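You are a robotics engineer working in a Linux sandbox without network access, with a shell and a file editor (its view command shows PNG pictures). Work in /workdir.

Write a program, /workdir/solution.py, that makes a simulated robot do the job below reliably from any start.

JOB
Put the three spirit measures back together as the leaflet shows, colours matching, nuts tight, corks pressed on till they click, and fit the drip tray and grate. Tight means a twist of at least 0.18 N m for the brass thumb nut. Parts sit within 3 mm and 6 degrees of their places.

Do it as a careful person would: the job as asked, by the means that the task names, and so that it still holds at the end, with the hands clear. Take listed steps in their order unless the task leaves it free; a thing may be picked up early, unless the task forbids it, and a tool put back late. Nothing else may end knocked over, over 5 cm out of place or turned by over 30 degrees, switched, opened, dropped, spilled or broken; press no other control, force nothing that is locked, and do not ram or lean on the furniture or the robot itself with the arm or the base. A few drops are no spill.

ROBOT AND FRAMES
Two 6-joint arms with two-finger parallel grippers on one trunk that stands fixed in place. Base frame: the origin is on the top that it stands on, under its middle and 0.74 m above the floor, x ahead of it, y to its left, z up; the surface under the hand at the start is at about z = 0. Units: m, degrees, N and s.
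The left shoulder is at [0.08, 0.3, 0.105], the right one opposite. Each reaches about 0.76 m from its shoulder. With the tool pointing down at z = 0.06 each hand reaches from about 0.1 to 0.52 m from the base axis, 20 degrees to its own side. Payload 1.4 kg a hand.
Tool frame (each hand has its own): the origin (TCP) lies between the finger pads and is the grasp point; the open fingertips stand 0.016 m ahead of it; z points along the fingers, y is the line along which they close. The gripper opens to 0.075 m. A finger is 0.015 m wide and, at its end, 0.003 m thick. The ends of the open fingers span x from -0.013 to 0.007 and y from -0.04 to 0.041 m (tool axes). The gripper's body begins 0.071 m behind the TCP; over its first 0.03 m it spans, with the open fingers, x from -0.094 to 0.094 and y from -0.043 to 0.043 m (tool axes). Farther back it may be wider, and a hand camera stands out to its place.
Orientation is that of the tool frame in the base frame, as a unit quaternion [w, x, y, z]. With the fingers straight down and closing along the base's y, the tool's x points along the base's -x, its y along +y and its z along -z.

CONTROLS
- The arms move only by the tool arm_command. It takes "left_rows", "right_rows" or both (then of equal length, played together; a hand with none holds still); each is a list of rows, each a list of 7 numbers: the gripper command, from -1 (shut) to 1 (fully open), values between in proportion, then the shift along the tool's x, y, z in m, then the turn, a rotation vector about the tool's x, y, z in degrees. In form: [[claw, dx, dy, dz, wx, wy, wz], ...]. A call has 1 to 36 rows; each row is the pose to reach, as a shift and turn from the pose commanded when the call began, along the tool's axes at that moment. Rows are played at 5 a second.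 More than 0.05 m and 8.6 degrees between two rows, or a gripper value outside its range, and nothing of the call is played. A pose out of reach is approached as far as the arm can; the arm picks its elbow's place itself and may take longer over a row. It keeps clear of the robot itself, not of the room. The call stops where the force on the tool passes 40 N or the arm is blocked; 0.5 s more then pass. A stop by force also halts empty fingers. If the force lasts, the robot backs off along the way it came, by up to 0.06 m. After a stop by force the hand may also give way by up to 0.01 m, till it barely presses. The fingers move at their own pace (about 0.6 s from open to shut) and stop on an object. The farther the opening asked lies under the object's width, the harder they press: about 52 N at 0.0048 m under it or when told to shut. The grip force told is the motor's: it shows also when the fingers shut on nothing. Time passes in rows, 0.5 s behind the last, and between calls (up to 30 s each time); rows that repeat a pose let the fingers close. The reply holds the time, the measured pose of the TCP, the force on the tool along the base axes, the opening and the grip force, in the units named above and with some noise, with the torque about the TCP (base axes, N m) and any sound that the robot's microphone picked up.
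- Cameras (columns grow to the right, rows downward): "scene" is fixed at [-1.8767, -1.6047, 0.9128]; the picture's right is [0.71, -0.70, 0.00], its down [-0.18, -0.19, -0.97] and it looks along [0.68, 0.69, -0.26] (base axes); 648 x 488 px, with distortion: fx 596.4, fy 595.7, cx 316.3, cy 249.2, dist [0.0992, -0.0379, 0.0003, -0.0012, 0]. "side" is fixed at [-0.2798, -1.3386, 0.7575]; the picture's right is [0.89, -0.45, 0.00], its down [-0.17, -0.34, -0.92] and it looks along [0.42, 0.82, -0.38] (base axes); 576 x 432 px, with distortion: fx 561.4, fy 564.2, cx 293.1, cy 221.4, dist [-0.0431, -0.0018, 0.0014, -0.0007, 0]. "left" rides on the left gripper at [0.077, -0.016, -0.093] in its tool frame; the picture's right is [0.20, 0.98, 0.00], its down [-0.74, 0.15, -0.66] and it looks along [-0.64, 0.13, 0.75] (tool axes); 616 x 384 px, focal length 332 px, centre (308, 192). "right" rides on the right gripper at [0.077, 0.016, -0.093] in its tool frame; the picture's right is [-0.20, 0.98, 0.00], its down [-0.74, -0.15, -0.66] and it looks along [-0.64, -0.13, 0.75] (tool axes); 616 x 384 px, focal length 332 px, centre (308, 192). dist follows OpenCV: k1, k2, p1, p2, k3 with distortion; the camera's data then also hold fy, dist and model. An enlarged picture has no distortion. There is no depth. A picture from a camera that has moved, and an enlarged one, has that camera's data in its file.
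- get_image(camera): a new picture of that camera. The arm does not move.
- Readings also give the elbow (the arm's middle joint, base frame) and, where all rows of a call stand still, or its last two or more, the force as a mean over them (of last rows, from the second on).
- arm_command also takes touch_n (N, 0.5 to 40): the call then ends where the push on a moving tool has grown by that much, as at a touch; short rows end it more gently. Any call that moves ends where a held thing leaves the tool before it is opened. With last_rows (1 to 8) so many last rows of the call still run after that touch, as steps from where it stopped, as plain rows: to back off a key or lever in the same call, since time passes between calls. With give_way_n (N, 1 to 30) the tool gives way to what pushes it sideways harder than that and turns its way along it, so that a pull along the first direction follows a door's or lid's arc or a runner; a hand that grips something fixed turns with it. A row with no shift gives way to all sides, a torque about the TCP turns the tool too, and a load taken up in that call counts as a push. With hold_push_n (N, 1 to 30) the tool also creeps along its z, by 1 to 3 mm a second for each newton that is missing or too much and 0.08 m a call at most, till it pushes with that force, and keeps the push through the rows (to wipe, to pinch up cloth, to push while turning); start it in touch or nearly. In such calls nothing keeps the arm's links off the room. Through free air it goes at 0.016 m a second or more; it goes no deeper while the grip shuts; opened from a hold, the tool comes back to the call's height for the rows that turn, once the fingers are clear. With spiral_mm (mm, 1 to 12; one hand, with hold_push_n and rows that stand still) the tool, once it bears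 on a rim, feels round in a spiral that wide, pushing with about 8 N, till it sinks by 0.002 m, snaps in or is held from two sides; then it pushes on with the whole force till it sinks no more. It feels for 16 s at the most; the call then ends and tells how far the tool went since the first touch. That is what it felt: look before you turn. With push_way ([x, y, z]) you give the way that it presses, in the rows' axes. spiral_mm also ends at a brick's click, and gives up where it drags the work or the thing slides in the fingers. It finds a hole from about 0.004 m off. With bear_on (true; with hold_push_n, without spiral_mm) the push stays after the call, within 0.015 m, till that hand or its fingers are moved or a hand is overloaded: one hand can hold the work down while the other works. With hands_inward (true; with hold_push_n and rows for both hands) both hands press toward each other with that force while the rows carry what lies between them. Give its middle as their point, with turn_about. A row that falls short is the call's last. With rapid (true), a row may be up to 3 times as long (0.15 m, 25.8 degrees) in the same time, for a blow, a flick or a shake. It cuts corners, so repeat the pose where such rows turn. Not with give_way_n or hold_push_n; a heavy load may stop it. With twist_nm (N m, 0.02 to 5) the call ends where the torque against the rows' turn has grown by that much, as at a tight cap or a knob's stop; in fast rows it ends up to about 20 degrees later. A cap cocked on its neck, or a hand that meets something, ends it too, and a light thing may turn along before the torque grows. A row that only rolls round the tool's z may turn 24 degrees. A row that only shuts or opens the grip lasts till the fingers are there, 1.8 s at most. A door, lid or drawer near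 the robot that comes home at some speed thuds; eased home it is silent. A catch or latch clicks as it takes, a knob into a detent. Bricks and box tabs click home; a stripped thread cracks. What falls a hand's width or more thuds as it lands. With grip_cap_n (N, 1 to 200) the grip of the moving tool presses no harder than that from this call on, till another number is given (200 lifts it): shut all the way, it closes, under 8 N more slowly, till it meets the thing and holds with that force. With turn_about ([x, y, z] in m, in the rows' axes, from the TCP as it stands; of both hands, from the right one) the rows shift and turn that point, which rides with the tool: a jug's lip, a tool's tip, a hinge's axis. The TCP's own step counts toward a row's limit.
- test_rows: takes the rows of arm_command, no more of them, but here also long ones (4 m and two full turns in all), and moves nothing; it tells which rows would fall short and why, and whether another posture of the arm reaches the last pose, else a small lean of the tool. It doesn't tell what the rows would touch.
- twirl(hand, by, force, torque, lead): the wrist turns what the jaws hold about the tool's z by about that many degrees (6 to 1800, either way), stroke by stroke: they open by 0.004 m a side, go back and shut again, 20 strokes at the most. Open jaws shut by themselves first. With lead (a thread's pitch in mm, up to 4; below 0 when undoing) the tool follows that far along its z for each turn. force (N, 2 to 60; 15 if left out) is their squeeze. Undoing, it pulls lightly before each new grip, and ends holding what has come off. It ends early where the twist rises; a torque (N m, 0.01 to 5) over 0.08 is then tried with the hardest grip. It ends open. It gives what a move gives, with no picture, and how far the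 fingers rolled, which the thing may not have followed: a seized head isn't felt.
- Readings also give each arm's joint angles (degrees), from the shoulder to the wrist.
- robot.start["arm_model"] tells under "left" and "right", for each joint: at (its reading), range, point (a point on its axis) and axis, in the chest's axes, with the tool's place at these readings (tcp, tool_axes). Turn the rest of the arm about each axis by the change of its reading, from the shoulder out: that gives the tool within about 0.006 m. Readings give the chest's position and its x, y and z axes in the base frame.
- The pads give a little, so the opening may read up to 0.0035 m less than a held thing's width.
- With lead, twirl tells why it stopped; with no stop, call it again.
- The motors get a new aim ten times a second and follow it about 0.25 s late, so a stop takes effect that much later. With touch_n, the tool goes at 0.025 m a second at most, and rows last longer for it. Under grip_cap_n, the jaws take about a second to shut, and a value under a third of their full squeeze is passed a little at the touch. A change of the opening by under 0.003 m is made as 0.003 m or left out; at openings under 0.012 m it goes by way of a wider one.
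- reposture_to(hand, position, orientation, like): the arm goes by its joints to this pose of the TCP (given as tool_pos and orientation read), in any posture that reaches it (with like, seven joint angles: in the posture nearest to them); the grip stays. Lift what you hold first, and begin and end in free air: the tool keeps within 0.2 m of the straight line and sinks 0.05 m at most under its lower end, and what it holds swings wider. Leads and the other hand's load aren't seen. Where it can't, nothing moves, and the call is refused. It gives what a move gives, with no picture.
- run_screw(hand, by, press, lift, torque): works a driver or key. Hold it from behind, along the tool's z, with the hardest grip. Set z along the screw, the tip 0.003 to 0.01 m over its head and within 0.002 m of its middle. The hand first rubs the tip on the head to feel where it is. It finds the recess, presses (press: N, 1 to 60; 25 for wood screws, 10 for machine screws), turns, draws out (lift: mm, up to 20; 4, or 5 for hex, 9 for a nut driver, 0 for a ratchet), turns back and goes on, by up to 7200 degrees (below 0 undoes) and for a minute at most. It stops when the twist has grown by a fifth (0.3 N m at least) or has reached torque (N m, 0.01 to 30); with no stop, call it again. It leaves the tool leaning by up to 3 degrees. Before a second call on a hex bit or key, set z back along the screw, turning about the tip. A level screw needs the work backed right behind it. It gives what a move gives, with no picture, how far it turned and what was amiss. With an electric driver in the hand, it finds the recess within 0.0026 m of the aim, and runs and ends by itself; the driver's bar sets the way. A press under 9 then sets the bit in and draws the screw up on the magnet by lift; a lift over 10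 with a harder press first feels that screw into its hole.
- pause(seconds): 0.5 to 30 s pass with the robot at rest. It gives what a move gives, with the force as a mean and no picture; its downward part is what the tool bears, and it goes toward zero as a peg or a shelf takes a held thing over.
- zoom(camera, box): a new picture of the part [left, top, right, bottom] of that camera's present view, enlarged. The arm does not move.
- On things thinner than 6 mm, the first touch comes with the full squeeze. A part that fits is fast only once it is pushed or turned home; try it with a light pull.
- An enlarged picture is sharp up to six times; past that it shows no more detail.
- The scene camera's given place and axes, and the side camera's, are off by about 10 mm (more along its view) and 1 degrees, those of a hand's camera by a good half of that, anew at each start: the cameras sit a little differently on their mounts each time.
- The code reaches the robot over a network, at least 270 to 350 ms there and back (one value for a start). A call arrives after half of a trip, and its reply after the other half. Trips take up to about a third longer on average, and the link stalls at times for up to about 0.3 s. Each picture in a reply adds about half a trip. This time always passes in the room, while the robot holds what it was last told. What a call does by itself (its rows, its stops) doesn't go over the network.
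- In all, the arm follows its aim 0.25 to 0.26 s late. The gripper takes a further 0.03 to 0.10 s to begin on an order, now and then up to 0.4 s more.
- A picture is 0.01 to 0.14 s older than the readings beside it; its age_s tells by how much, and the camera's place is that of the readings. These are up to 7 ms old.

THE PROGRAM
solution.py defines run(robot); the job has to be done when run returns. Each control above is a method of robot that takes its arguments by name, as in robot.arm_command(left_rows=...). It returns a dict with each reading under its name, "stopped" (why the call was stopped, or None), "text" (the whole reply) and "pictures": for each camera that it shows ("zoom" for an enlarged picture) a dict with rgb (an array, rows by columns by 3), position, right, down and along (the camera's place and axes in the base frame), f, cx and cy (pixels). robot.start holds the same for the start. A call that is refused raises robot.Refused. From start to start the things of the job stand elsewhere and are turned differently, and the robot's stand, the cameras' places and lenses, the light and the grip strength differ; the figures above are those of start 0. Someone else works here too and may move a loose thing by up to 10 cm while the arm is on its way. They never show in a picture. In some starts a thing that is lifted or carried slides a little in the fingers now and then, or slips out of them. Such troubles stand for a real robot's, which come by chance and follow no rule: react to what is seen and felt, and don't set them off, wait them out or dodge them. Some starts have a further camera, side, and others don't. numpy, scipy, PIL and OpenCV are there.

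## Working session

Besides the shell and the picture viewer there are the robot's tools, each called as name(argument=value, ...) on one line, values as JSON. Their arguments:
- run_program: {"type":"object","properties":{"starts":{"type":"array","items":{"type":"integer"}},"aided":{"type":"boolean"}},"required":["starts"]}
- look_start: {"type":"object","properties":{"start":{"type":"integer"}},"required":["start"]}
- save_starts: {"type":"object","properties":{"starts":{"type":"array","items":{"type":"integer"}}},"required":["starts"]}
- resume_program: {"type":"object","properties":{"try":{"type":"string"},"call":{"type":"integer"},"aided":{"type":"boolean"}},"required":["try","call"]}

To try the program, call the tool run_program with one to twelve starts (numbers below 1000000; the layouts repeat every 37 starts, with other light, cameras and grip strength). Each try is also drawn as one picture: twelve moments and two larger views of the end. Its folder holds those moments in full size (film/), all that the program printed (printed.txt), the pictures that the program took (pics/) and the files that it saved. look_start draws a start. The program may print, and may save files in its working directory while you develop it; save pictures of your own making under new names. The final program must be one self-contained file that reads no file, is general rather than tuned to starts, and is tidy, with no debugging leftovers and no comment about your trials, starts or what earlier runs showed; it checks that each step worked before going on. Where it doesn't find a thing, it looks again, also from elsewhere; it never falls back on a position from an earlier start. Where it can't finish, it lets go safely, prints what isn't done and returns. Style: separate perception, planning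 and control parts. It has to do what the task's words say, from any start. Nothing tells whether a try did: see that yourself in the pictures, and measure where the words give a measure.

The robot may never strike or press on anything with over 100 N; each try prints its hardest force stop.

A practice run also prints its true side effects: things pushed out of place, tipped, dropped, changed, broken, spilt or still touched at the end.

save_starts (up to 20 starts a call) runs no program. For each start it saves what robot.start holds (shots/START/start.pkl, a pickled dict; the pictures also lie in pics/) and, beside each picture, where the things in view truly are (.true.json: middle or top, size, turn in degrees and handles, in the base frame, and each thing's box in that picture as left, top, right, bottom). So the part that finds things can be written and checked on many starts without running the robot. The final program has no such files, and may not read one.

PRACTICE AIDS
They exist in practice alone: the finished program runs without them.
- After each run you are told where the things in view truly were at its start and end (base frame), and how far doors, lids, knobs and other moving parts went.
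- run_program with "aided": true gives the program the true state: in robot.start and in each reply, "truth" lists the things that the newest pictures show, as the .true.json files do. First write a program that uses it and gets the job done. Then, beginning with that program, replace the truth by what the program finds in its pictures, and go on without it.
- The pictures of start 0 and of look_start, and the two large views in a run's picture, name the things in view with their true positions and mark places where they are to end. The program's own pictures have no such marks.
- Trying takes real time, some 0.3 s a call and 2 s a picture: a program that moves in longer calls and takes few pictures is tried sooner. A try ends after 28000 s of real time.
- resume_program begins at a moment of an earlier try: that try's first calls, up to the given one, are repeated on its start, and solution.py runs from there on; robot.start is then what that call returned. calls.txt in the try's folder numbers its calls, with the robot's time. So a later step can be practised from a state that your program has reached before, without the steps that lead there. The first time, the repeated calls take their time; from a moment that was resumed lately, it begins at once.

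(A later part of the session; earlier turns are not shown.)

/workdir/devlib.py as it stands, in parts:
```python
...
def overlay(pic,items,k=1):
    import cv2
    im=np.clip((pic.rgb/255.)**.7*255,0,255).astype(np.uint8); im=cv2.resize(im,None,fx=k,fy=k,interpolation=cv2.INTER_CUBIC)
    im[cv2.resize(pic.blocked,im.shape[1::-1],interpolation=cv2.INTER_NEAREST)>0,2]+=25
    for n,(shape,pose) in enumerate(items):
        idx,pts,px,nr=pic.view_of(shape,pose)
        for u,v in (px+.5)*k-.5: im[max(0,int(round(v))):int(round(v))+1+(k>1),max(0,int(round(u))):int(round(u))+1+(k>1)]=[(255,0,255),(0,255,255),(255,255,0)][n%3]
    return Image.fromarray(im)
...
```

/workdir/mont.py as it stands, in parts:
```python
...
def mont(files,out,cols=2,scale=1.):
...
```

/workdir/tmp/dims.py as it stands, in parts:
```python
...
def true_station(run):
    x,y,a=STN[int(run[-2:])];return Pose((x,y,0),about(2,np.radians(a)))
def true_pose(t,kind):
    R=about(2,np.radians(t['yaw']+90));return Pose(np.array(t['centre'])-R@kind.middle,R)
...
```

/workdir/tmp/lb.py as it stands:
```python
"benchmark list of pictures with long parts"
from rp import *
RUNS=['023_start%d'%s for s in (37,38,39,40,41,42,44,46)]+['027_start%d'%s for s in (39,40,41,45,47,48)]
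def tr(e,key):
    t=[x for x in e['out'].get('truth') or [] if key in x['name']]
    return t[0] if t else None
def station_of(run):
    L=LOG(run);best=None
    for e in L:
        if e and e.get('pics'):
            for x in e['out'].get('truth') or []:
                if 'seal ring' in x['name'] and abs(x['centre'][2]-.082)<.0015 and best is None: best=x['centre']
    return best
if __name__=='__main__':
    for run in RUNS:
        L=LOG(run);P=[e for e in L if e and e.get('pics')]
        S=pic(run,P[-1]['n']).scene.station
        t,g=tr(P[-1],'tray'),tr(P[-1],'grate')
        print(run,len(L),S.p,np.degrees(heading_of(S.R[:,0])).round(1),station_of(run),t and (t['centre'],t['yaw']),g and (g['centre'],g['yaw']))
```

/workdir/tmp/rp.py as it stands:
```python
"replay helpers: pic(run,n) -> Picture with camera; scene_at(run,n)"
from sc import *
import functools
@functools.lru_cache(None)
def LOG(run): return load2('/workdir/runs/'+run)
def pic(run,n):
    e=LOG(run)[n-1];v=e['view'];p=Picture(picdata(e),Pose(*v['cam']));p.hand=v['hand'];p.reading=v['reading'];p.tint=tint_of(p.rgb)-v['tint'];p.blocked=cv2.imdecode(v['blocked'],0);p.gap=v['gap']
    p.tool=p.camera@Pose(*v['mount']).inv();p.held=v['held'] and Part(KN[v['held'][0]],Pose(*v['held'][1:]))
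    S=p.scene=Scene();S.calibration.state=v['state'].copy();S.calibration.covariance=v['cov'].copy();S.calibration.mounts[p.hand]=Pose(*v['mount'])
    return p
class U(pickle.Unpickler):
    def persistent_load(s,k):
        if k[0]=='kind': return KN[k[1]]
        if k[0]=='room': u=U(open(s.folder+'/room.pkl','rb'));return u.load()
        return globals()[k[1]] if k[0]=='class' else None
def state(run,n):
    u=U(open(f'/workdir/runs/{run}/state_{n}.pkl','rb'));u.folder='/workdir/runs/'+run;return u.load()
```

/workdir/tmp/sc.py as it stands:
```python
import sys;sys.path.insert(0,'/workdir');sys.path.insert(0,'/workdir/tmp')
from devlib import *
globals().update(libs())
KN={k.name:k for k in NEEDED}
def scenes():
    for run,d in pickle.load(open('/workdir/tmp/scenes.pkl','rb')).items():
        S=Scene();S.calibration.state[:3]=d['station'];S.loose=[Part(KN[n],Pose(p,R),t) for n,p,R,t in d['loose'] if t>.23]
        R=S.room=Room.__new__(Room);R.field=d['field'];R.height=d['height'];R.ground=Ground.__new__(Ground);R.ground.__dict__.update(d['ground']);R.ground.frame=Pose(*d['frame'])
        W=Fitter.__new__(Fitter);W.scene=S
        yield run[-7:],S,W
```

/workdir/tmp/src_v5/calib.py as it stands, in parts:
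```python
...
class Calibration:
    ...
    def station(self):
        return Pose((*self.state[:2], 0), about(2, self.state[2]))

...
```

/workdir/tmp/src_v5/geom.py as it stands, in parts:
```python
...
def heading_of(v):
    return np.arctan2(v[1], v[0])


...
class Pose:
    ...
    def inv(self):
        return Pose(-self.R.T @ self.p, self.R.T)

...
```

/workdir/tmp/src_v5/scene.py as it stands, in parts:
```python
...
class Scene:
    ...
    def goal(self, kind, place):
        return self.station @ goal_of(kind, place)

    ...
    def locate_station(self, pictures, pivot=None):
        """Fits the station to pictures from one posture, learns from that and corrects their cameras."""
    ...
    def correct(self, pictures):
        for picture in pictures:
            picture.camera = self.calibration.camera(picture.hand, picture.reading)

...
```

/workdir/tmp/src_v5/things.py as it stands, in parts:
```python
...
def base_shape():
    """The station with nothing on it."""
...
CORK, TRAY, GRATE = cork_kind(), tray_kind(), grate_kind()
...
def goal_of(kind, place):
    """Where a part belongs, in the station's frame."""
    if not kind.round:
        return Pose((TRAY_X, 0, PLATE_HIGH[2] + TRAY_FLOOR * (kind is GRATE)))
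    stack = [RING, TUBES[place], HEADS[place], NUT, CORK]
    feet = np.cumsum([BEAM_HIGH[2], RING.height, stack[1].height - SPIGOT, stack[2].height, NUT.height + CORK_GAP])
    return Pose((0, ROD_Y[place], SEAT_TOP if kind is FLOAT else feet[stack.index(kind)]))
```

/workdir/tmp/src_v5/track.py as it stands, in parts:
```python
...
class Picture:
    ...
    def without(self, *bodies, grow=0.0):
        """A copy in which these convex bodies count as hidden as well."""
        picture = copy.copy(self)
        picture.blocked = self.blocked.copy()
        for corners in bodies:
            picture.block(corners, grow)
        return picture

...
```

```bash
cd /workdir/tmp; cat > chk.py <<'E'
from rp import *
from dims import true_station,tr
import re
for run in sys.argv[1:]:
    L=LOG(run);print('=====',run);ST=true_station(run)
    def T(n,name):
        t=tr(L[n-1],name)
        if not t: return 'none'
        K=KN[name];c=ST.inv()@np.array(t['centre'])-goal_of(K,'front')@K.middle
        return '%s y%.0f t%d %s'%((c*1000).round().astype(int),(t['yaw']-np.degrees(heading_of(ST.R[:,0])))%180-90,t['tilt'],t['foot_top_z'])
    last=None
    for l in open(f'/workdir/runs/{run}/notes.txt'):
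        m=re.match(r' *(\d+) +(seated|check|retake|== state|move)( \w+)?',l)
        if not m: continue
        n=int(m[1])
        if m[2]=='move': name=m[3].strip();continue
        if m[2]=='seated': last=n
        if m[2]=='check':
            if last: print('   release',' | '.join(T(k,name) for k in (last,last+2,last+3,last+4,last+5)));last=None
            print(l.strip()[:90],'  TRUE',T(n,name))
        if m[2] in('retake','== state'): print(l.strip()[:50])
E
python3 chk.py 028_start47 028_start45 028_start49 028_start50 2>&1 | cut -c1-220
```

```text
===== 028_start47
66 == state survey t=152 cpu=34
   release [ 0 -3  2] y0 t1 [0.005, 0.028] | [ 1 -2  5] y1 t3 [0.005, 0.033] | [ 1 -2  5] y1 t3 [0.005, 0.033] | [ 0 -3  2] y1 t1 [0.005, 0.027] | [ 0 -3  2] y1 t1 [0.005, 0.027]
159 check tray front [3.4 3.8 1.1] [ 2.2 -2.7  1.7] 0.59   TRUE [ 0 -3  2] y1 t1 [0.005, 0.027]
164 check tray front [3.4 3.7 1.5] [ 1.6 -3.   1.4] 0.53   TRUE [ 0 -3  2] y1 t1 [0.005, 0.027]
168 check tray front [5.5 3.3 0.9] [ 3.9 -4.   1.5] 0.5   TRUE [ 0 -3  2] y1 t1 [0.005, 0.027]
168 retake tray left 1.59 45.0
191 check tray front [3.3 6.1 3.8] [ 2.5 -1.4  2.8] 0.55   TRUE [ 0 -1  4] y1 t5 [0.005, 0.031]
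196 check tray front [1.3 6.4 4.2] [-0.  -1.3  2.8] 0.44   TRUE [ 0 -1  4] y1 t5 [0.005, 0.031]
200 check tray front [3.7 6.4 2.7] [ 2.5 -2.5  3.4] 0.43   TRUE [ 0 -1  4] y1 t5 [0.005, 0.031]
200 retake tray left 1.59 45.0
   release [ 3 -1  4] y0 t3 [0.008, 0.028] | [ 4 -2  7] y0 t2 [0.009, 0.033] | [ 4 -2  7] y0 t2 [0.009, 0.033] | [ 3 -2  4] y0 t5 [0.005, 0.031] | [ 3 -2  4] y0 t5 [0.005, 0.031]
278 check tray front [5.9 7.5 5.4] [ 6.1 -2.7  3.6] 0.59   TRUE [ 3 -2  4] y0 t5 [0.005, 0.031]
283 check tray front [5.5 7.  4.8] [ 5.5 -2.8  3.3] 0.58   TRUE [ 3 -2  4] y0 t5 [0.005, 0.031]
283 retake tray right 1.62 38.0
305 check tray front [7.  7.4 3.2] [ 6.4 -3.7  4.1] 0.51   TRUE [ 4 -2  4] y0 t5 [0.005, 0.031]
310 check tray front [6.5 5.9 4.7] [ 6.3 -3.4  3.7] 0.53   TRUE [ 4 -2  4] y0 t5 [0.005, 0.031]
314 check tray front [6.2 7.7 5.2] [ 6.5 -2.5  3.6] 0.62   TRUE [ 4 -2  4] y0 t5 [0.005, 0.031]
314 retake tray right 2.08 8.0
   release [ 3 -1  4] y0 t2 [0.008, 0.028] | [ 4 -1  7] y0 t3 [0.007, 0.035] | [ 4 -1  7] y0 t3 [0.008, 0.035] | [ 4 -1  2] y0 t6 [0.005, 0.027] | [ 4 -1  2] y0 t6 [0.005, 0.027]
351 check tray front [5.5 5.1 4.6] [ 6.2 -0.7  2.1] 0.53   TRUE [ 4 -1  2] y0 t6 [0.005, 0.027]
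356 check tray front [5.2 5.2 4.9] [ 5.9 -0.1  1.6] 0.53   TRUE [ 4 -1  2] y0 t6 [0.005, 0.027]
360 check tray front [5.7 4.8 5.7] [ 6.4 -0.8  1.6] 0.61   TRUE [ 4 -1  2] y0 t6 [0.005, 0.027]
360 retake tray right 2.19 8.0
   release [2 1 4] y-2 t5 [0.005, 0.032] | [2 1 6] y-2 t3 [0.007, 0.033] | [2 1 6] y-2 t3 [0.007, 0.033] | [2 0 2] y-1 t6 [0.005, 0.027] | [2 0 2] y-1 t6 [0.005, 0.027]
410 check tray front [3.4 4.6 4.7] [ 3.9 -1.   2. ] 0.53   TRUE [2 0 2] y-1 t6 [0.005, 0.027]
415 check tray front [5.1 2.6 5.2] [ 5.8 -0.7 -0.2] 0.54   TRUE [2 0 2] y-1 t6 [0.005, 0.027]
419 check tray front [3.6 4.2 5.6] [4.4 0.4 1.5] 0.62   TRUE [2 0 2] y-1 t6 [0.005, 0.027]
419 retake tray right 2.16 -8.0
   release [1 0 0] y0 t0 [0.005, 0.022] | [1 0 0] y0 t0 [0.005, 0.022] | [1 0 0] y0 t0 [0.005, 0.022] | [1 0 0] y0 t0 [0.005, 0.022] | [1 0 0] y0 t0 [0.005, 0.022]
459 check tray front [3.4 0.5 1.8] [ 2.7 -1.7 -0.6] 0.5   TRUE [1 0 0] y0 t0 [0.005, 0.022]
464 check tray front [3.3 0.2 0.8] [ 3.2  0.5 -1.4] 0.54   TRUE [1 0 0] y0 t0 [0.005, 0.022]
468 check tray front [ 3.4 -1.4  0.1] [ 3.4 -0.3 -1.5] 0.61   TRUE [1 0 0] y0 t0 [0.005, 0.022]
468 retake tray left 2.32 15.0
   release [1 1 4] y0 t1 [0.009, 0.027] | [1 1 5] y0 t1 [0.009, 0.03] | [1 1 5] y0 t1 [0.009, 0.029] | [1 1 2] y0 t5 [0.005, 0.027] | [1 1 2] y0 t5 [0.005, 0.027]
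504 check tray front [2.9 4.6 5.2] [3.6 0.5 1.5] 0.6   TRUE [1 1 2] y0 t5 [0.005, 0.027]
509 check tray front [3.2 3.8 5. ] [3.9 0.3 1. ] 0.55   TRUE [1 1 2] y0 t5 [0.005, 0.027]
509 retake tray right 2.52 30.0
   release [-1  0  2] y0 t1 [0.007, 0.026] | [-1  0  2] y0 t1 [0.007, 0.026] | [-1 -1  2] y0 t1 [0.006, 0.025] | [0 0 0] y0 t0 [0.005, 0.022] | [0 0 0] y0 t0 [0.005, 0.022]
557 check tray front [2.  1.  2.1] [ 1.2 -1.3 -0.4] 0.51   TRUE [0 0 0] y0 t0 [0.005, 0.022]
557 == state tray front t=945 cpu=101
   release [1 0 0] y0 t1 [0.009, 0.035] | [2 1 0] y0 t0 [0.009, 0.036] | [2 1 0] y0 t0 [0.009, 0.035] | [2 1 0] y0 t0 [0.009, 0.035] | [2 1 0] y0 t0 [0.009, 0.035]
617 check grate front [3.3 3.  1.7] [2.9 0.8 1.1] 0.62   TRUE [2 1 0] y0 t0 [0.009, 0.035]
622 check grate front [ 1.9  7.7 12.7] [-1.2  0.8  2.4] 0.51   TRUE [2 1 0] y0 t0 [0.009, 0.035]
626 check grate front [ 3.6 -0.5  0.6] [ 3.2  1.3 -1.1] 0.67   TRUE [2 1 0] y0 t0 [0.009, 0.035]
626 retake grate right 1.8 23.0
   release [0 1 0] y-1 t0 [0.009, 0.035] | [1 1 0] y0 t0 [0.009, 0.035] | [1 1 0] y0 t0 [0.009, 0.035] | [2 1 0] y0 t0 [0.009, 0.035] | [2 1 0] y0 t0 [0.009, 0.035]
664 check grate front [3.  3.2 1.9] [2.3 1.1 1.8] 0.63   TRUE [2 1 0] y0 t0 [0.009, 0.035]
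669 check grate front [1.9 1.2 1.8] [0.8 1.5 0.4] 0.48   TRUE [2 1 0] y0 t0 [0.009, 0.035]
673 check grate front [ 3.9 -0.3  0.8] [ 3.4  1.6 -1.1] 0.65   TRUE [2 1 0] y0 t0 [0.009, 0.035]
673 retake grate left 2.06 23.0
   release [ 0 -4  2] y-1 t1 [0.009, 0.039] | [ 0 -4  2] y0 t1 [0.009, 0.039] | [ 0 -4  2] y0 t1 [0.009, 0.039] | [ 0 -4  2] y0 t1 [0.009, 0.039] | [ 0 -4  2] y0 t1 [0.009, 0.039]
714 check grate front [3.9 3.  1.2] [ 1.7 -3.8  0.8] 0.65   TRUE [ 0 -4  2] y0 t1 [0.009, 0.039]
719 check grate front [4.9 6.  1.9] [ 0.1 -5.3  2.4] 0.59   TRUE [ 0 -4  2] y0 t1 [0.009, 0.039]
719 retake grate left 1.83 30.0
   release [-1 -1  0] y0 t0 [0.009, 0.035] | [0 0 0] y0 t0 [0.009, 0.035] | [0 0 0] y0 t0 [0.009, 0.036] | [0 0 0] y0 t0 [0.009, 0.035] | [0 0 0] y0 t0 [0.009, 0.035]
761 check grate front [ 1.8 -0.3  0.5] [ 1.5  0.8 -0.9] 0.71   TRUE [0 0 0] y0 t0 [0.009, 0.035]
761 == state grate front t=1264 cpu=129
===== 028_start45
66 == state survey t=148 cpu=34
   release [ 0 -2  2] y0 t1 [0.005, 0.027] | [ 1 -3  3] y0 t1 [0.007, 0.027] | [ 1 -4  3] y0 t1 [0.007, 0.028] | [ 1 -3  2] y0 t1 [0.005, 0.027] | [ 1 -3  2] y0 t1 [0.005, 0.027]
211 check tray front [4.7 3.5 1.2] [ 3.3 -3.6  1.3] 0.58   TRUE [ 1 -3  2] y0 t1 [0.005, 0.027]
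216 check tray front [4.4 3.3 1.3] [ 1.6 -4.1  1.5] 0.51   TRUE [ 1 -3  2] y0 t1 [0.005, 0.027]
220 check tray front [5.5 4.7 1.4] [ 3.5 -4.4  2. ] 0.54   TRUE [ 1 -3  2] y0 t1 [0.005, 0.027]
220 retake tray left 1.61 45.0
244 check tray front [3.2 3.  0.9] [ 2.9 -1.3  1.3] 0.58   TRUE [ 0 -1  2] y0 t1 [0.005, 0.027]
249 check tray front [2.  3.7 1.8] [ 1.4 -1.4  1.3] 0.51   TRUE [ 0 -1  2] y0 t1 [0.005, 0.027]
253 check tray front [3.3 4.6 1.3] [ 2.8 -1.8  2. ] 0.53   TRUE [ 0 -1  2] y0 t1 [0.005, 0.027]
253 retake tray right 1.69 30.0
279 check tray front [ 3.1 -0.1  1. ] [ 2.6 -1.3 -0.8] 0.53   TRUE [ 0 -1  0] y0 t0 [0.005, 0.022]
284 check tray front [2.  0.  0.6] [ 1.5 -1.2 -1.2] 0.5   TRUE [ 0 -1  0] y0 t0 [0.005, 0.022]
288 check tray front [ 3.2 -0.7  0.3] [ 3.  -1.  -1.3] 0.59   TRUE [ 0 -1  0] y0 t0 [0.005, 0.022]
288 retake tray right 2.07 30.0
   release [-1 -1  0] y0 t1 [0.005, 0.023] | [-1 -1  0] y0 t1 [0.005, 0.023] | [-1 -1  0] y0 t1 [0.005, 0.023] | [1 0 0] y0 t0 [0.005, 0.022] | [1 0 0] y0 t0 [0.005, 0.022]
328 check tray front [ 4.2 -0.1  0.7] [ 4.1 -0.6 -0.9] 0.54   TRUE [1 0 0] y0 t0 [0.005, 0.022]
333 check tray front [3.  0.3 0.8] [ 3.  -0.5 -1.1] 0.53   TRUE [1 0 0] y0 t0 [0.005, 0.022]
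337 check tray front [ 3.4 -0.8  0.3] [ 3.4 -0.2 -1.2] 0.6   TRUE [1 0 0] y0 t0 [0.005, 0.022]
337 retake tray left 2.01 23.0
   release [0 0 0] y0 t0 [0.005, 0.024] | [1 1 1] y0 t1 [0.005, 0.024] | [1 1 1] y0 t1 [0.005, 0.024] | [1 1 0] y0 t0 [0.005, 0.022] | [1 1 0] y0 t0 [0.005, 0.022]
379 check tray front [ 3.5 -0.4  0.4] [ 3.3  0.9 -1.2] 0.6   TRUE [1 1 0] y0 t0 [0.005, 0.022]
384 check tray front [2.3 0.7 1.2] [ 1.9  0.8 -0.4] 0.54   TRUE [1 1 0] y0 t0 [0.005, 0.022]
384 == state tray front t=721 cpu=87
   release [2 1 1] y0 t1 [0.009, 0.037] | [2 1 1] y0 t1 [0.009, 0.037] | [2 0 1] y0 t0 [0.009, 0.037] | [ 2 -1  0] y0 t0 [0.009, 0.035] | [ 2 -1  0] y0 t0 [0.009, 0.035]
444 check grate front [3.9 1.1 1.2] [ 3.6 -0.8  0.4] 0.6   TRUE [ 2 -1  0] y0 t0 [0.009, 0.035]
449 check grate front [0.5 2.1 0.8] [ 0.  -0.5  1.1] 0.52   TRUE [ 2 -1  0] y0 t0 [0.009, 0.035]
449 == state grate front t=825 cpu=98
===== 028_start49
65 == state survey t=131 cpu=29
   release [6 3 5] y0 t3 [0.007, 0.031] | [6 3 4] y0 t6 [0.005, 0.032] | [6 3 4] y0 t6 [0.005, 0.032] | [6 3 4] y0 t6 [0.005, 0.032] | [6 3 4] y0 t6 [0.005, 0.032]
169 check tray front [9.5 6.9 4.3] [9.7 3.  4.1] 0.58   TRUE [6 3 4] y0 t6 [0.005, 0.032]
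174 check tray front [7.8 7.1 3.8] [7.  4.4 4.9] 0.51   TRUE [6 3 4] y0 t6 [0.005, 0.032]
178 check tray front [5.5 9.7 3.4] [5.8 1.7 6.7] 0.56   TRUE [6 3 4] y0 t6 [0.005, 0.032]
178 retake tray left 1.55 45.0
201 check tray front [11.1  5.1  0.8] [10.8  2.6  3.6] 0.6   TRUE [10  3  5] y-1 t0 [0.01, 0.027]
206 check tray front [13.2  4.1  0.5] [12.9  3.   3.2] 0.55   TRUE [10  3  5] y-1 t0 [0.01, 0.027]
206 retake tray right 1.77 45.0
233 check tray front [10.3  7.2  1.8] [10.   0.2  5.2] 0.49   TRUE [9 1 5] y-2 t0 [0.01, 0.027]
238 check tray front [10.   4.8  0.3] [9.9 1.4 4.3] 0.54   TRUE [9 1 5] y-2 t0 [0.01, 0.027]
242 check tray front [9.1 6.2 0.9] [8.9 0.6 5.6] 0.56   TRUE [9 1 5] y-2 t0 [0.01, 0.027]
242 retake tray right 1.86 38.0
   release [1 1 0] y0 t0 [0.005, 0.022] | [ 1  1 -1] y0 t0 [0.005, 0.022] | [1 1 0] y0 t0 [0.005, 0.022] | [1 1 0] y0 t0 [0.005, 0.022] | [1 1 0] y0 t0 [0.005, 0.022]
279 check tray front [4.3 0.6 0.8] [ 4.1  1.  -1. ] 0.58   TRUE [1 1 0] y0 t0 [0.005, 0.022]
284 check tray front [1.6 0.  0.3] [ 1.3  0.9 -0.6] 0.56   TRUE [1 1 0] y0 t0 [0.005, 0.022]
284 == state tray front t=487 cpu=60
   release [0 2 1] y0 t0 [0.009, 0.036] | [1 2 1] y0 t0 [0.009, 0.036] | [1 2 1] y0 t0 [0.009, 0.036] | [1 2 0] y0 t0 [0.009, 0.035] | [1 2 0] y0 t0 [0.009, 0.035]
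340 check grate front [4.  0.8 1.3] [3.3 1.9 0.1] 0.64   TRUE [1 2 0] y0 t0 [0.009, 0.035]
345 check grate front [ 2.8 -1.4  1.1] [ 2.1  1.9 -2.8] 0.56   TRUE [1 2 0] y0 t0 [0.009, 0.035]
345 retake grate right 1.48 15.0
   release [1 2 1] y0 t0 [0.009, 0.036] | [1 2 0] y0 t0 [0.009, 0.035] | [1 2 0] y0 t0 [0.009, 0.035] | [1 2 0] y0 t0 [0.009, 0.035] | [1 2 0] y0 t0 [0.009, 0.035]
382 check grate front [2.8 2.9 2. ] [1.4 2.2 1.6] 0.6   TRUE [1 2 0] y0 t0 [0.009, 0.035]
387 check grate front [ 2.5 -0.7  1.2] [ 1.8  1.7 -2.6] 0.56   TRUE [1 2 0] y0 t0 [0.009, 0.035]
387 == state grate front t=664 cpu=75
===== 028_start50
68 == state survey t=146 cpu=32
   release [-1  0  3] y-1 t2 [0.005, 0.028] | [1 1 1] y0 t1 [0.005, 0.025] | [1 1 1] y0 t1 [0.005, 0.024] | [1 1 0] y0 t0 [0.005, 0.022] | [1 1 0] y0 t0 [0.005, 0.022]
633 check tray front [ 3.6 -0.6  0.4] [ 3.2  1.4 -1.4] 0.57   TRUE [1 1 0] y0 t0 [0.005, 0.022]
638 check tray front [ 3.2 -0.9  0.1] [ 3.   1.3 -1. ] 0.59   TRUE [1 1 0] y0 t0 [0.005, 0.022]
638 retake tray right 1.74 45.0
666 check tray front [8.2 2.5 1. ] [ 4.5 -6.9  0.7] 0.56   TRUE [ 0 -7  3] y-1 t2 [0.005, 0.028]
671 check tray front [8.6 1.6 1.3] [ 4.1 -7.7 -0.7] 0.52   TRUE [ 0 -7  3] y-1 t2 [0.005, 0.028]
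675 check tray front [7.1 4.8 2.2] [ 2.6 -6.8  0.6] 0.55   TRUE [ 0 -7  3] y-1 t2 [0.005, 0.028]
675 retake tray right 1.71 38.0
```

```bash
cd /workdir/tmp; cat > v1.py <<'E'
from rp import *
from dims import *
run='028_start47';L=LOG(run)
ns=[n for n in range(450,470) if L[n-1].get('pics')];print(ns)
ims=[]
for n in ns[3:9]:
    p=pic(run,n);nx=[x for x in L[n:] if 'view' in x and x['n']>n+2][0]['view'];S=p.scene
    S.calibration.state=L[ns[ns.index(n)//3*3+3]-1]['view']['state'].copy() if 0 else S.calibration.state
    S.locate_station([p.without(S.goal(TRAY,'front')@TRAY.hull,grow=.001)],S.goal(TRAY,'front').p);S.correct([p])
    P=S.station@true_station(run).inv()@true_pose(tr(L[n-1],'tray'),TRAY)
    p.rgb=(np.clip(p.rgb/255*2.2,0,1)*255).astype('u1')
    ims.append(overlay(p,[(TRAY.shape,P),(base_shape(),S.station)]))
mont(ims,'m.png',2,1.2)
E
python3 v1.py
```

```text
[453, 454, 455, 457, 458, 459, 462, 463, 464, 466, 467, 468]
```

View /workdir/tmp/m.png

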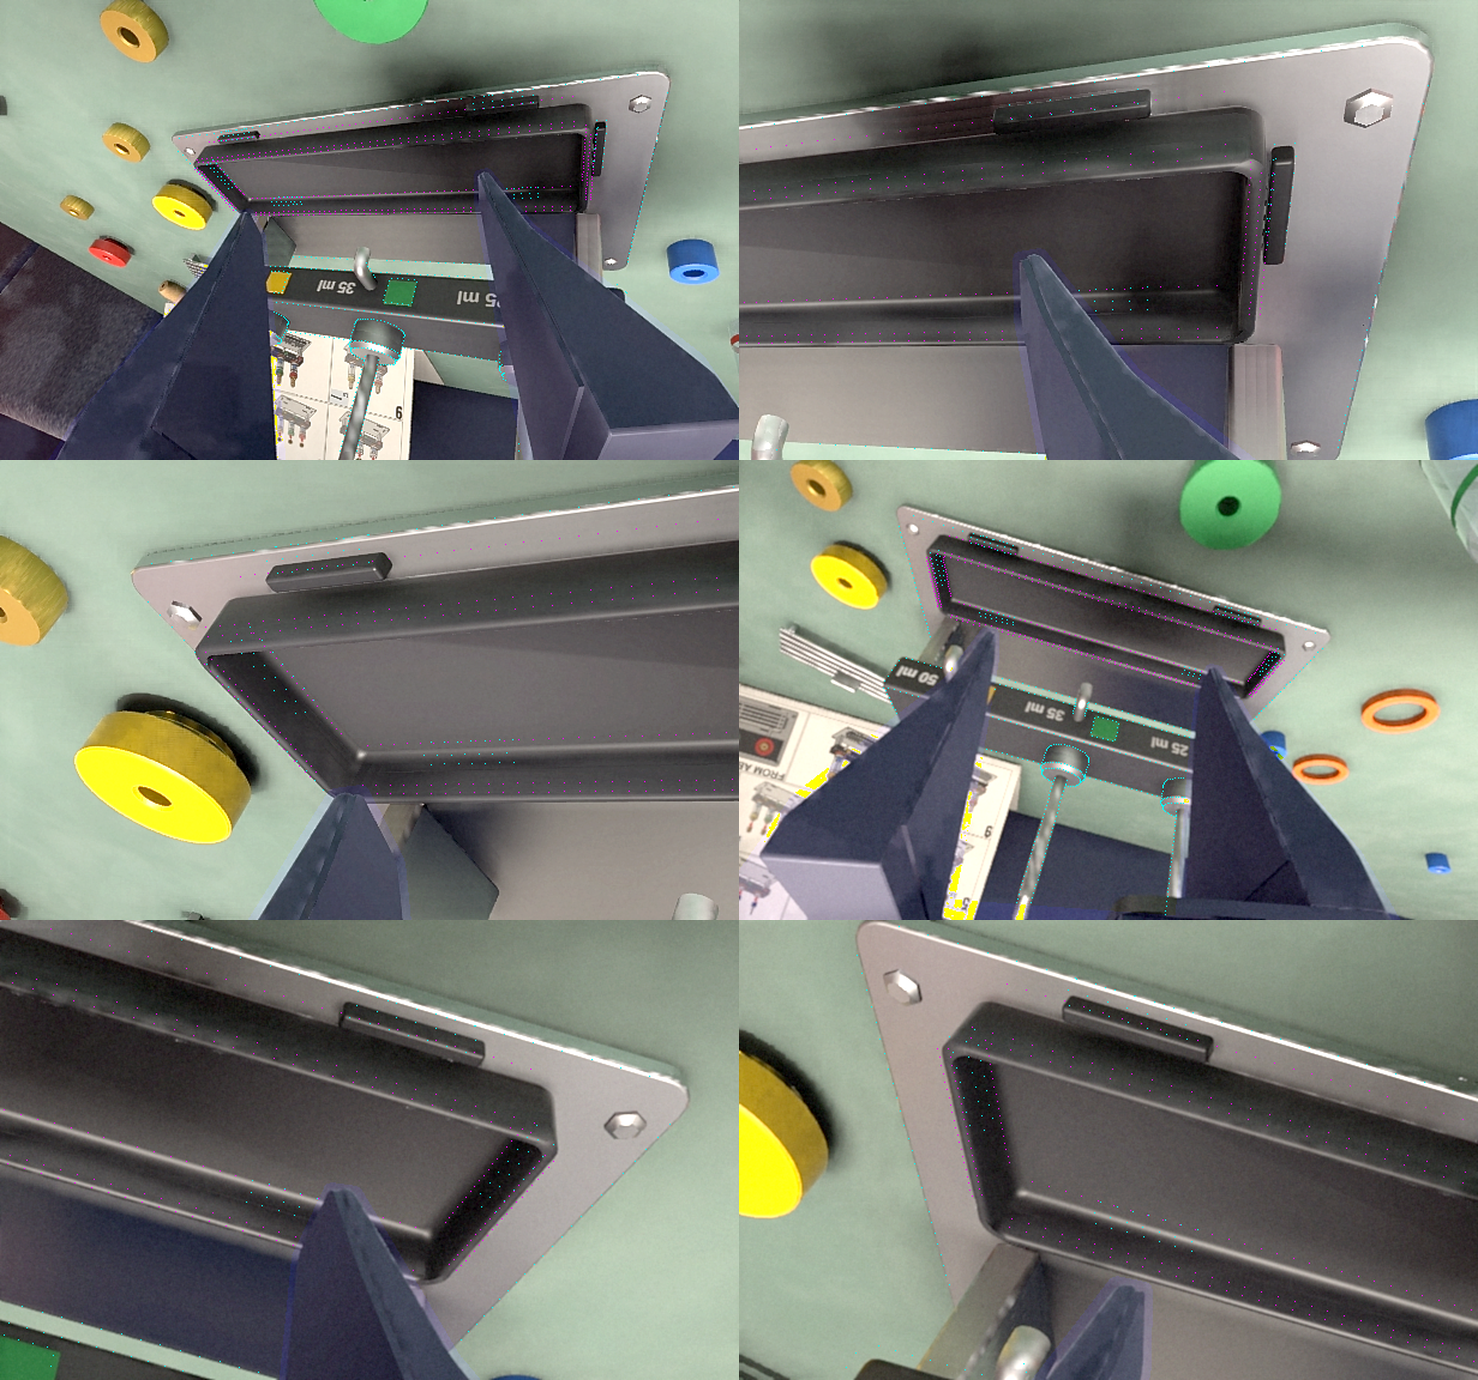

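```bash
cd /workdir; cat src/track.py
```

```text
# ---------------------------------------------------------------- perception: fitting shapes to pictures

SLACK = 0.0003              # a solid does not hide what lies this little under its skin
EDGE_CONTRAST = 0.05        # change of log colour per pixel that counts as half an edge


class Shape:
    """Edge samples of a rigid thing, and the solids that may hide them."""

    def __init__(self):
        self.rows = np.zeros((0, 8))    # point, tangent, signed radius of a rounded edge, weight
        self.boxes = []                 # low corner, high corner
        self.posts = []                 # x, y, radius, bottom, top

    def _add(self, points, tangents, radius, weight):
        ones = np.ones((len(points), 1))
        self.rows = np.vstack([self.rows, np.hstack([points, tangents * ones, radius * ones, weight * ones])])

    def line(self, a, b, radius=0.0, step=0.003, weight=1.0, taper=0.0):
        a, b = np.array(a, float), np.array(b, float)
        n = max(2, round(np.linalg.norm(b - a) / step))
        share = (np.arange(n)[:, None] + 0.5) / n
        for side in (1, -1) if radius else (0,):
            self._add(a + share * (b - a), unit(b - a), side * (radius + taper * share), weight)

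    def outline(self, corners, **options):
        for a, b in zip(corners, np.roll(corners, 1, axis=0)):
            self.line(a, b, **options)

    def circle(self, radius, z, x=0.0, y=0.0, step=0.002, weight=1.0):
        t = np.linspace(0, 2 * np.pi, max(12, round(2 * np.pi * radius / step)), endpoint=False)
        self._add(np.c_[x + radius * np.cos(t), y + radius * np.sin(t), z + 0 * t],
                  np.c_[-np.sin(t), np.cos(t), 0 * t], 0.0, weight)

    def cylinder(self, radius, bottom, top, x=0.0, y=0.0, step=0.002, rims=(1, 1), weight=1.0):
        self.line((x, y, bottom), (x, y, top), radius, step, weight)
        for z, rim in zip((bottom, top), rims):
            if rim:
                self.circle(radius, z, x, y, step, weight * rim)
        self.posts.append((x, y, radius, bottom, top))

    def turned(self, profile, rings, step=0.0012):
        """A round body from its outer profile of (radius, z), with rings of (radius, z, weight) that show on it."""
        for (r0, z0), (r1, z1) in zip(profile, profile[1:]):
            if z1 - z0 > 2 * step:
                self.line((0, 0, z0), (0, 0, z1), r0, step, taper=r1 - r0)
            slices = 1 + int(abs(r1 - r0) / 0.0007) if z1 > z0 else 0
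            for a, b in zip(np.arange(slices) / max(slices, 1), np.arange(1, slices + 1) / max(slices, 1)):
                radius = min(r0 + (r1 - r0) * a, r0 + (r1 - r0) * b)
                self.posts.append((0, 0, radius, z0 + (z1 - z0) * a - SLACK * (a > 0), z0 + (z1 - z0) * b + SLACK * (b < 1)))
        for radius, z, weight in rings:
            self.circle(radius, z, step=step, weight=weight)
        return self

    def box(self, low, high, rounding=0.0, step=0.003, weight=1.0):
        ends = np.array([np.add(low, rounding), np.subtract(high, rounding)])
        for axis in range(3):
            if weight and ends[1, axis] - ends[0, axis] > step:
                for i, j in ((0, 0), (0, 1), (1, 0), (1, 1)):
                    a = np.empty(3)
                    a[axis], a[axis - 1], a[axis - 2] = ends[0, axis], ends[i, axis - 1], ends[j, axis - 2]
                    b = a.copy()
                    b[axis] = ends[1, axis]
                    self.line(a, b, rounding, step, weight)
        self.boxes.append((np.add(low, 0.3 * rounding), np.subtract(high, 0.3 * rounding)))

    def include(self, other, at, weight=1.0):
        rows = other.rows.copy()
        rows[:, :3] += at
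        rows[:, 7] *= weight
        self.rows = np.vstack([self.rows, rows[rows[:, 7] > 0]])
        self.boxes += [(low + at, high + at) for low, high in other.boxes]
        self.posts += [(x + at[0], y + at[1], r, z0 + at[2], z1 + at[2]) for x, y, r, z0, z1 in other.posts]

    def edges(self, eye):
        """Where the samples lie as seen from the eye: rounded edges move out to their silhouette."""
        points, tangents, radius = self.rows[:, :3], self.rows[:, 3:6], self.rows[:, 6:7]
        across = np.cross(tangents, points - eye)
        distance = np.linalg.norm(across, axis=1, keepdims=True) + 1e-9
        sine = np.clip(radius / distance, -0.9, 0.9)
        across /= distance
        return points + radius * (across * np.sqrt(1 - sine ** 2) + np.cross(tangents, across) * sine)

    def hides(self, points, eye):
        """Which of the points the solids hide from the eye."""
        ray = eye - points
        ray[np.abs(ray) < 1e-9] = 1e-9
        hidden = np.zeros(len(points), bool)
        for low, high in self.boxes:
            t0, t1 = (low + SLACK - points) / ray, (high - SLACK - points) / ray
            hidden |= np.minimum(t0, t1).max(1).clip(0) < np.maximum(t0, t1).min(1).clip(None, 1)
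        flat = (ray[:, :2] ** 2).sum(1)
        for x, y, radius, bottom, top in self.posts:
            rel = points[:, :2] - (x, y)
            middle = -(rel * ray[:, :2]).sum(1) / flat
            half = np.sqrt(np.maximum(middle ** 2 - ((rel ** 2).sum(1) - (radius - SLACK) ** 2) / flat, 0))
            t0, t1 = (bottom + SLACK - points[:, 2]) / ray[:, 2], (top - SLACK - points[:, 2]) / ray[:, 2]
            hidden |= (np.maximum(middle - half, np.minimum(t0, t1)).clip(0)
                       < np.minimum(middle + half, np.maximum(t0, t1)).clip(None, 1))
        return hidden


class Picture:
    """One picture with its lens; 'camera' is the camera's pose in whichever frame the caller works in."""

    def __init__(self, data, camera):
        self.rgb = np.asarray(data['rgb'])[:, :, :3]
        self.f, self.centre = data['f'], np.array([data['cx'], data['cy']]) - 0.5
        self.size = np.array(self.rgb.shape[1::-1])
        self.camera, self.maps = camera, {}
        self.blocked = np.zeros(self.rgb.shape[:2], np.uint8)
        self.tone = np.log(cv2.GaussianBlur(self.rgb.astype(np.float32), (0, 0), 0.7) + 20)

    def project(self, points):
        local = self.camera.inv() @ points
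        depth = np.maximum(local[..., 2:], 1e-3)
        return self.centre + self.f * local[..., :2] / depth

    def ray(self, pixels):
        xy = (np.asarray(pixels, float) - self.centre) / self.f
        return np.concatenate([xy, np.ones(xy.shape[:-1] + (1,))], axis=-1) @ self.camera.R.T

    def on_level(self, pixels, z):
        ray = self.ray(pixels)
        return self.camera.p + ray * ((z - self.camera.p[2]) / ray[..., 2:])

    def shows(self, pixels, border=3):
        """Which of the pixels lie in the picture and clear of the hand."""
        inside = ((pixels >= border) & (pixels <= self.size - 1 - border)).all(-1)
        u, v = np.clip(pixels, 0, self.size - 1).round().astype(int).T
        return inside & (self.blocked[v, u].T == 0)

    def block(self, points, grow=0.0):
        """Marks the outline of a convex body, given by its corners, as hidden."""
        local = self.camera.inv() @ points
        local = local[local[:, 2] > 0.005]
        if len(local) > 2:
            pixels = np.clip(self.centre + self.f * local[:, :2] / local[:, 2:], -2e4, 2e4)
            hull = cv2.convexHull(pixels.round().astype(np.int32))
            cv2.fillConvexPoly(self.blocked, hull, 1)
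            cv2.polylines(self.blocked, [hull], True, 1, 3 + round(2 * grow * self.f / local[:, 2].mean()))

    def block_balls(self, centres, radii, within):
        """Marks those of the balls as hidden that are nearer than 'within'."""
        for centre, radius in zip(self.camera.inv() @ centres, radii):
            if 0.02 < centre[2] and np.linalg.norm(centre) < within:
                pixel = self.centre + self.f * centre[:2] / centre[2]
                cv2.circle(self.blocked, pixel.round().astype(int).tolist(), int(self.f * (radius + 0.001) / centre[2]), 1, -1)

    def without(self, *bodies, grow=0.0):
        """A copy in which these convex bodies count as hidden as well."""
        picture = copy.copy(self)
        picture.blocked = self.blocked.copy()
        for corners in bodies:
            picture.block(corners, grow)
        return picture

    def sample(self, image, pixels):
        pixels = pixels.astype(np.float32)
        return cv2.remap(image, pixels[..., 0], pixels[..., 1], cv2.INTER_LINEAR, borderMode=cv2.BORDER_REPLICATE)

    def edge_strength(self, pixels, normals, reach):
        """Contrast across each sample's edge at whole steps from -reach to reach along its normal."""
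        steps = np.arange(-reach - 1, reach + 2)[None, :, None]
        line = pixels[:, None] + steps * normals[:, None]
        along = normals[:, None, ::-1] * (1.3, -1.3)
        profile = sum(self.sample(self.tone, line + k * along) for k in (-1, 0, 1)) / 3
        strength = np.linalg.norm(profile[:, 2:] - profile[:, :-2], axis=2) / 2
        return strength * self.shows(line[:, 1:-1].reshape(-1, 2), 1).reshape(strength.shape)

    def edge_maps(self, scale):
        """At that scale, for eight directions, how much each pixel looks like an edge across that direction."""
        if scale not in self.maps:
            tone = cv2.resize(self.tone, None, fx=scale, fy=scale, interpolation=cv2.INTER_AREA)
            gx, gy = cv2.Sobel(tone, -1, 1, 0) / 8, cv2.Sobel(tone, -1, 0, 1) / 8
            xx, xy, yy = (gx * gx).sum(2), (gx * gy).sum(2), (gy * gy).sum(2)
            angles = np.arange(8, dtype=np.float32)[:, None, None] * np.float32(np.pi / 8)
            across = np.sqrt(np.abs(xx * np.cos(angles) ** 2 + xy * np.sin(2 * angles) + yy * np.sin(angles) ** 2))
            strength = np.maximum(across - np.roll(across, 4, axis=0), 0)
            self.maps[scale] = strength / (strength + EDGE_CONTRAST)
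        size = self.maps[scale].shape[:0:-1]
        clear = cv2.resize(self.blocked.astype(np.float32), size, interpolation=cv2.INTER_AREA) == 0
        return [cv2.GaussianBlur(np.where(clear, edges, np.float32(0.15)), (0, 0), 1.0) for edges in self.maps[scale]]

    def view_of(self, shape, pose):
        """The visible edge samples of a shape: indices, points, pixels and unit normals in the picture."""
        eye = pose.inv() @ self.camera.p
        local = shape.edges(eye)
        points = pose @ local
        pixels = self.project(points)
        index = np.flatnonzero(self.shows(pixels) & ((points - self.camera.p) @ self.camera.R[:, 2] > 0.02))
        index = index[~shape.hides(local[index], eye)]
        tangents = unit(self.project(points[index] + 1e-4 * shape.rows[index, 3:6] @ pose.R.T) - pixels[index])
        return index, points[index], pixels[index], tangents[:, ::-1] * (1, -1)


def best_shifts(picture, shape, poses, reach, covariance):
    """The poses, each moved across the view by up to reach (m) to where its edges fit the picture best; the best first.

    Along the line of sight they are put where the covariance of the place makes it likeliest."""
    shown = picture.view_of(shape, poses[0])[1]
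    local = picture.camera.inv() @ (shown.mean(0) if len(shown) else poses[0].p)
    depth = max(0.03, local[2])
    across = np.c_[np.eye(2), -local[:2] / depth] @ picture.camera.R.T
    to_space = covariance @ across.T @ np.linalg.inv(across @ covariance @ across.T)
    span = reach * picture.f / depth
    scale = 0.75 ** max(0, round(np.log(24 / span) / np.log(0.75)))
    k = int(span * scale) + 1
    grid = np.mgrid[-k:k + 1, -k:k + 1].reshape(2, -1).T
    shifts, liking = grid @ to_space.T * depth / picture.f / scale, 1 - 0.1 * (grid ** 2).sum(1) / k ** 2
    steps = (shifts @ picture.camera.R).T[:, :, None].astype(np.float32)
    maps = np.pad(picture.edge_maps(scale), ((0, 0), (1, 1), (1, 1)), constant_values=0.15)
    found = [(0.0, poses[0])]
    for pose in poses:
        index, points, _, normals = picture.view_of(shape, pose)
        if len(index) >= 8:
            x, y, z = (picture.camera.inv() @ points).T[:, None].astype(np.float32) + steps
            zoom = np.float32(scale * picture.f) / z.clip(0.01)
            u, v = ((along * zoom + np.float32((middle + 0.5) * scale + 1)).clip(0, size - 1).astype(np.int32)
                    for along, middle, size in zip((x, y), picture.centre, maps.shape[:0:-1]))
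            bins = np.round(np.arctan2(normals[:, 1], normals[:, 0]) * 8 / np.pi).astype(np.int32) % 8
            weights = shape.rows[index, 7].astype(np.float32)
            score = maps.take((bins * maps.shape[1] + v) * maps.shape[2] + u) @ weights * liking / (weights.sum() + 10)
            found.append((score.max(), pose.shifted(shifts[score.argmax()])))
    return [pose for _, pose in sorted(found, key=lambda pair: -pair[0])]


def match_edges(picture, shape, pose, blur):
    """Pairs each visible sample with the picture's likeliest edge within about 'blur' pixels."""
    index, points, pixels, normals = picture.view_of(shape, pose)
    if not len(index):
        return index, points, pixels, normals, np.zeros(0), np.zeros(0)
    reach = int(2.5 * blur) + 2
    strength = picture.edge_strength(pixels, normals, reach)
    before, here, after = strength[:, :-2], strength[:, 1:-1], strength[:, 2:]
    peak = (here >= before) & (here > after) & (before > 0) & (after > 0)
    offsets = np.arange(1 - reach, reach) + 0.5 * (before - after) / np.minimum(before + after - 2 * here, -1e-6)
    odds = peak * here ** 2 / (here ** 2 + EDGE_CONTRAST ** 2) * np.exp(-0.5 * (np.where(peak, offsets, 0) / blur) ** 2)
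    best = (np.arange(len(index)), odds.argmax(1))
    return index, points, pixels, normals, np.where(odds[best] > 0, offsets[best], 0), odds[best]


class Fit:
    """A fitted pose, what the pictures alone tell about it, and the share of the shape's edges that were found."""

    def __init__(self, pose, pivot, information, support, count):
        self.pose, self.pivot, self.information, self.support, self.count = pose, pivot, information, support, count


def covariance_of(spread):
    spread = np.asarray(spread, float)
    return spread if spread.ndim == 2 else np.diag(spread ** 2)


def fit_shape(pictures, shape, guess, spread, pivot=None, reach=0.003, starts=None, blur=0.0015):
    """Fits a shape's pose to pictures. The guess holds within 'spread' (six deviations or their covariance).

    It first seeks as far as 'reach' round the starts, or round the guess."""
    covariance = covariance_of(spread)
    pose = best_shifts(pictures[0], shape, starts or [guess], reach, covariance[:3, :3])[0]
    if reach > 0.015:
        pose = best_shifts(pictures[0], shape, [pose], reach / 3, covariance[:3, :3])[0]
    return refine(pictures, shape, pose, guess, covariance, guess.p if pivot is None else pivot, blur)


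def seek_shape(pictures, shape, guess, spread, pivot, reach):
    """Like fit_shape, for a shape that fits fairly well in wrong poses too: many poses within the spread compete."""
    covariance = covariance_of(spread)
    nudges = np.random.default_rng(0).multivariate_normal(np.zeros(6), covariance, 60) * np.linspace(0, 1.5, 60)[:, None]
    sight = unit(pivot - pictures[0].camera.p)
    starts = [guess.nudged(np.r_[sight * (x[:3] @ sight), x[3:]], pivot) for x in nudges]
    fits = [refine(pictures, shape, pose, guess, covariance, pivot, 0.0015)
            for pose in best_shifts(pictures[0], shape, starts, reach, covariance[:3, :3])[:8]]
    misses = np.array([fit.pose.offset_from(guess, pivot) for fit in fits])
    unlikely = (misses @ np.linalg.inv(covariance) * misses).sum(1)
    return fits[np.argmax([fit.support for fit in fits] - 0.003 * unlikely)]


def refine(pictures, shape, pose, guess, covariance, pivot, blur):
    """Draws the shape's edges from that pose onto those of the pictures, minding the guess and its covariance."""
    prior = np.linalg.inv(covariance)
    for share in (1, 1, 0.7, 0.5, 0.35, 0.25, 0.15, 0, 0, 0):
        information, pull, found, total, count = np.zeros((6, 6)), np.zeros(6), 0.0, 1e-9, 0
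        for picture in pictures:
            pixel = np.linalg.norm(pose @ shape.rows[:, :3].mean(0) - picture.camera.p) / picture.f
            width = max(share * blur / pixel, 0.00025 / pixel, 1.0)
            index, points, pixels, normals, offsets, odds = match_edges(picture, shape, pose, width)
            local = picture.camera.inv() @ points
            slope = np.c_[normals, -(normals * local[:, :2]).sum(1) / local[:, 2]] * picture.f / local[:, 2:]
            slope = slope @ picture.camera.R.T
            jacobian = np.c_[slope, np.cross(points - pivot, slope)]
            weight = odds * shape.rows[index, 7]
            information += jacobian.T @ (jacobian * weight[:, None]) / (2 * width) ** 2
            pull += jacobian.T @ (weight * offsets) / (2 * width) ** 2
            found, total, count = found + weight.sum(), total + shape.rows[index, 7].sum(), count + len(index)
        step = np.linalg.solve(information + prior, pull - prior @ pose.offset_from(guess, pivot))
        pose = pose.nudged(step, pivot)
    return Fit(pose, pivot, information, found / total, count)
```

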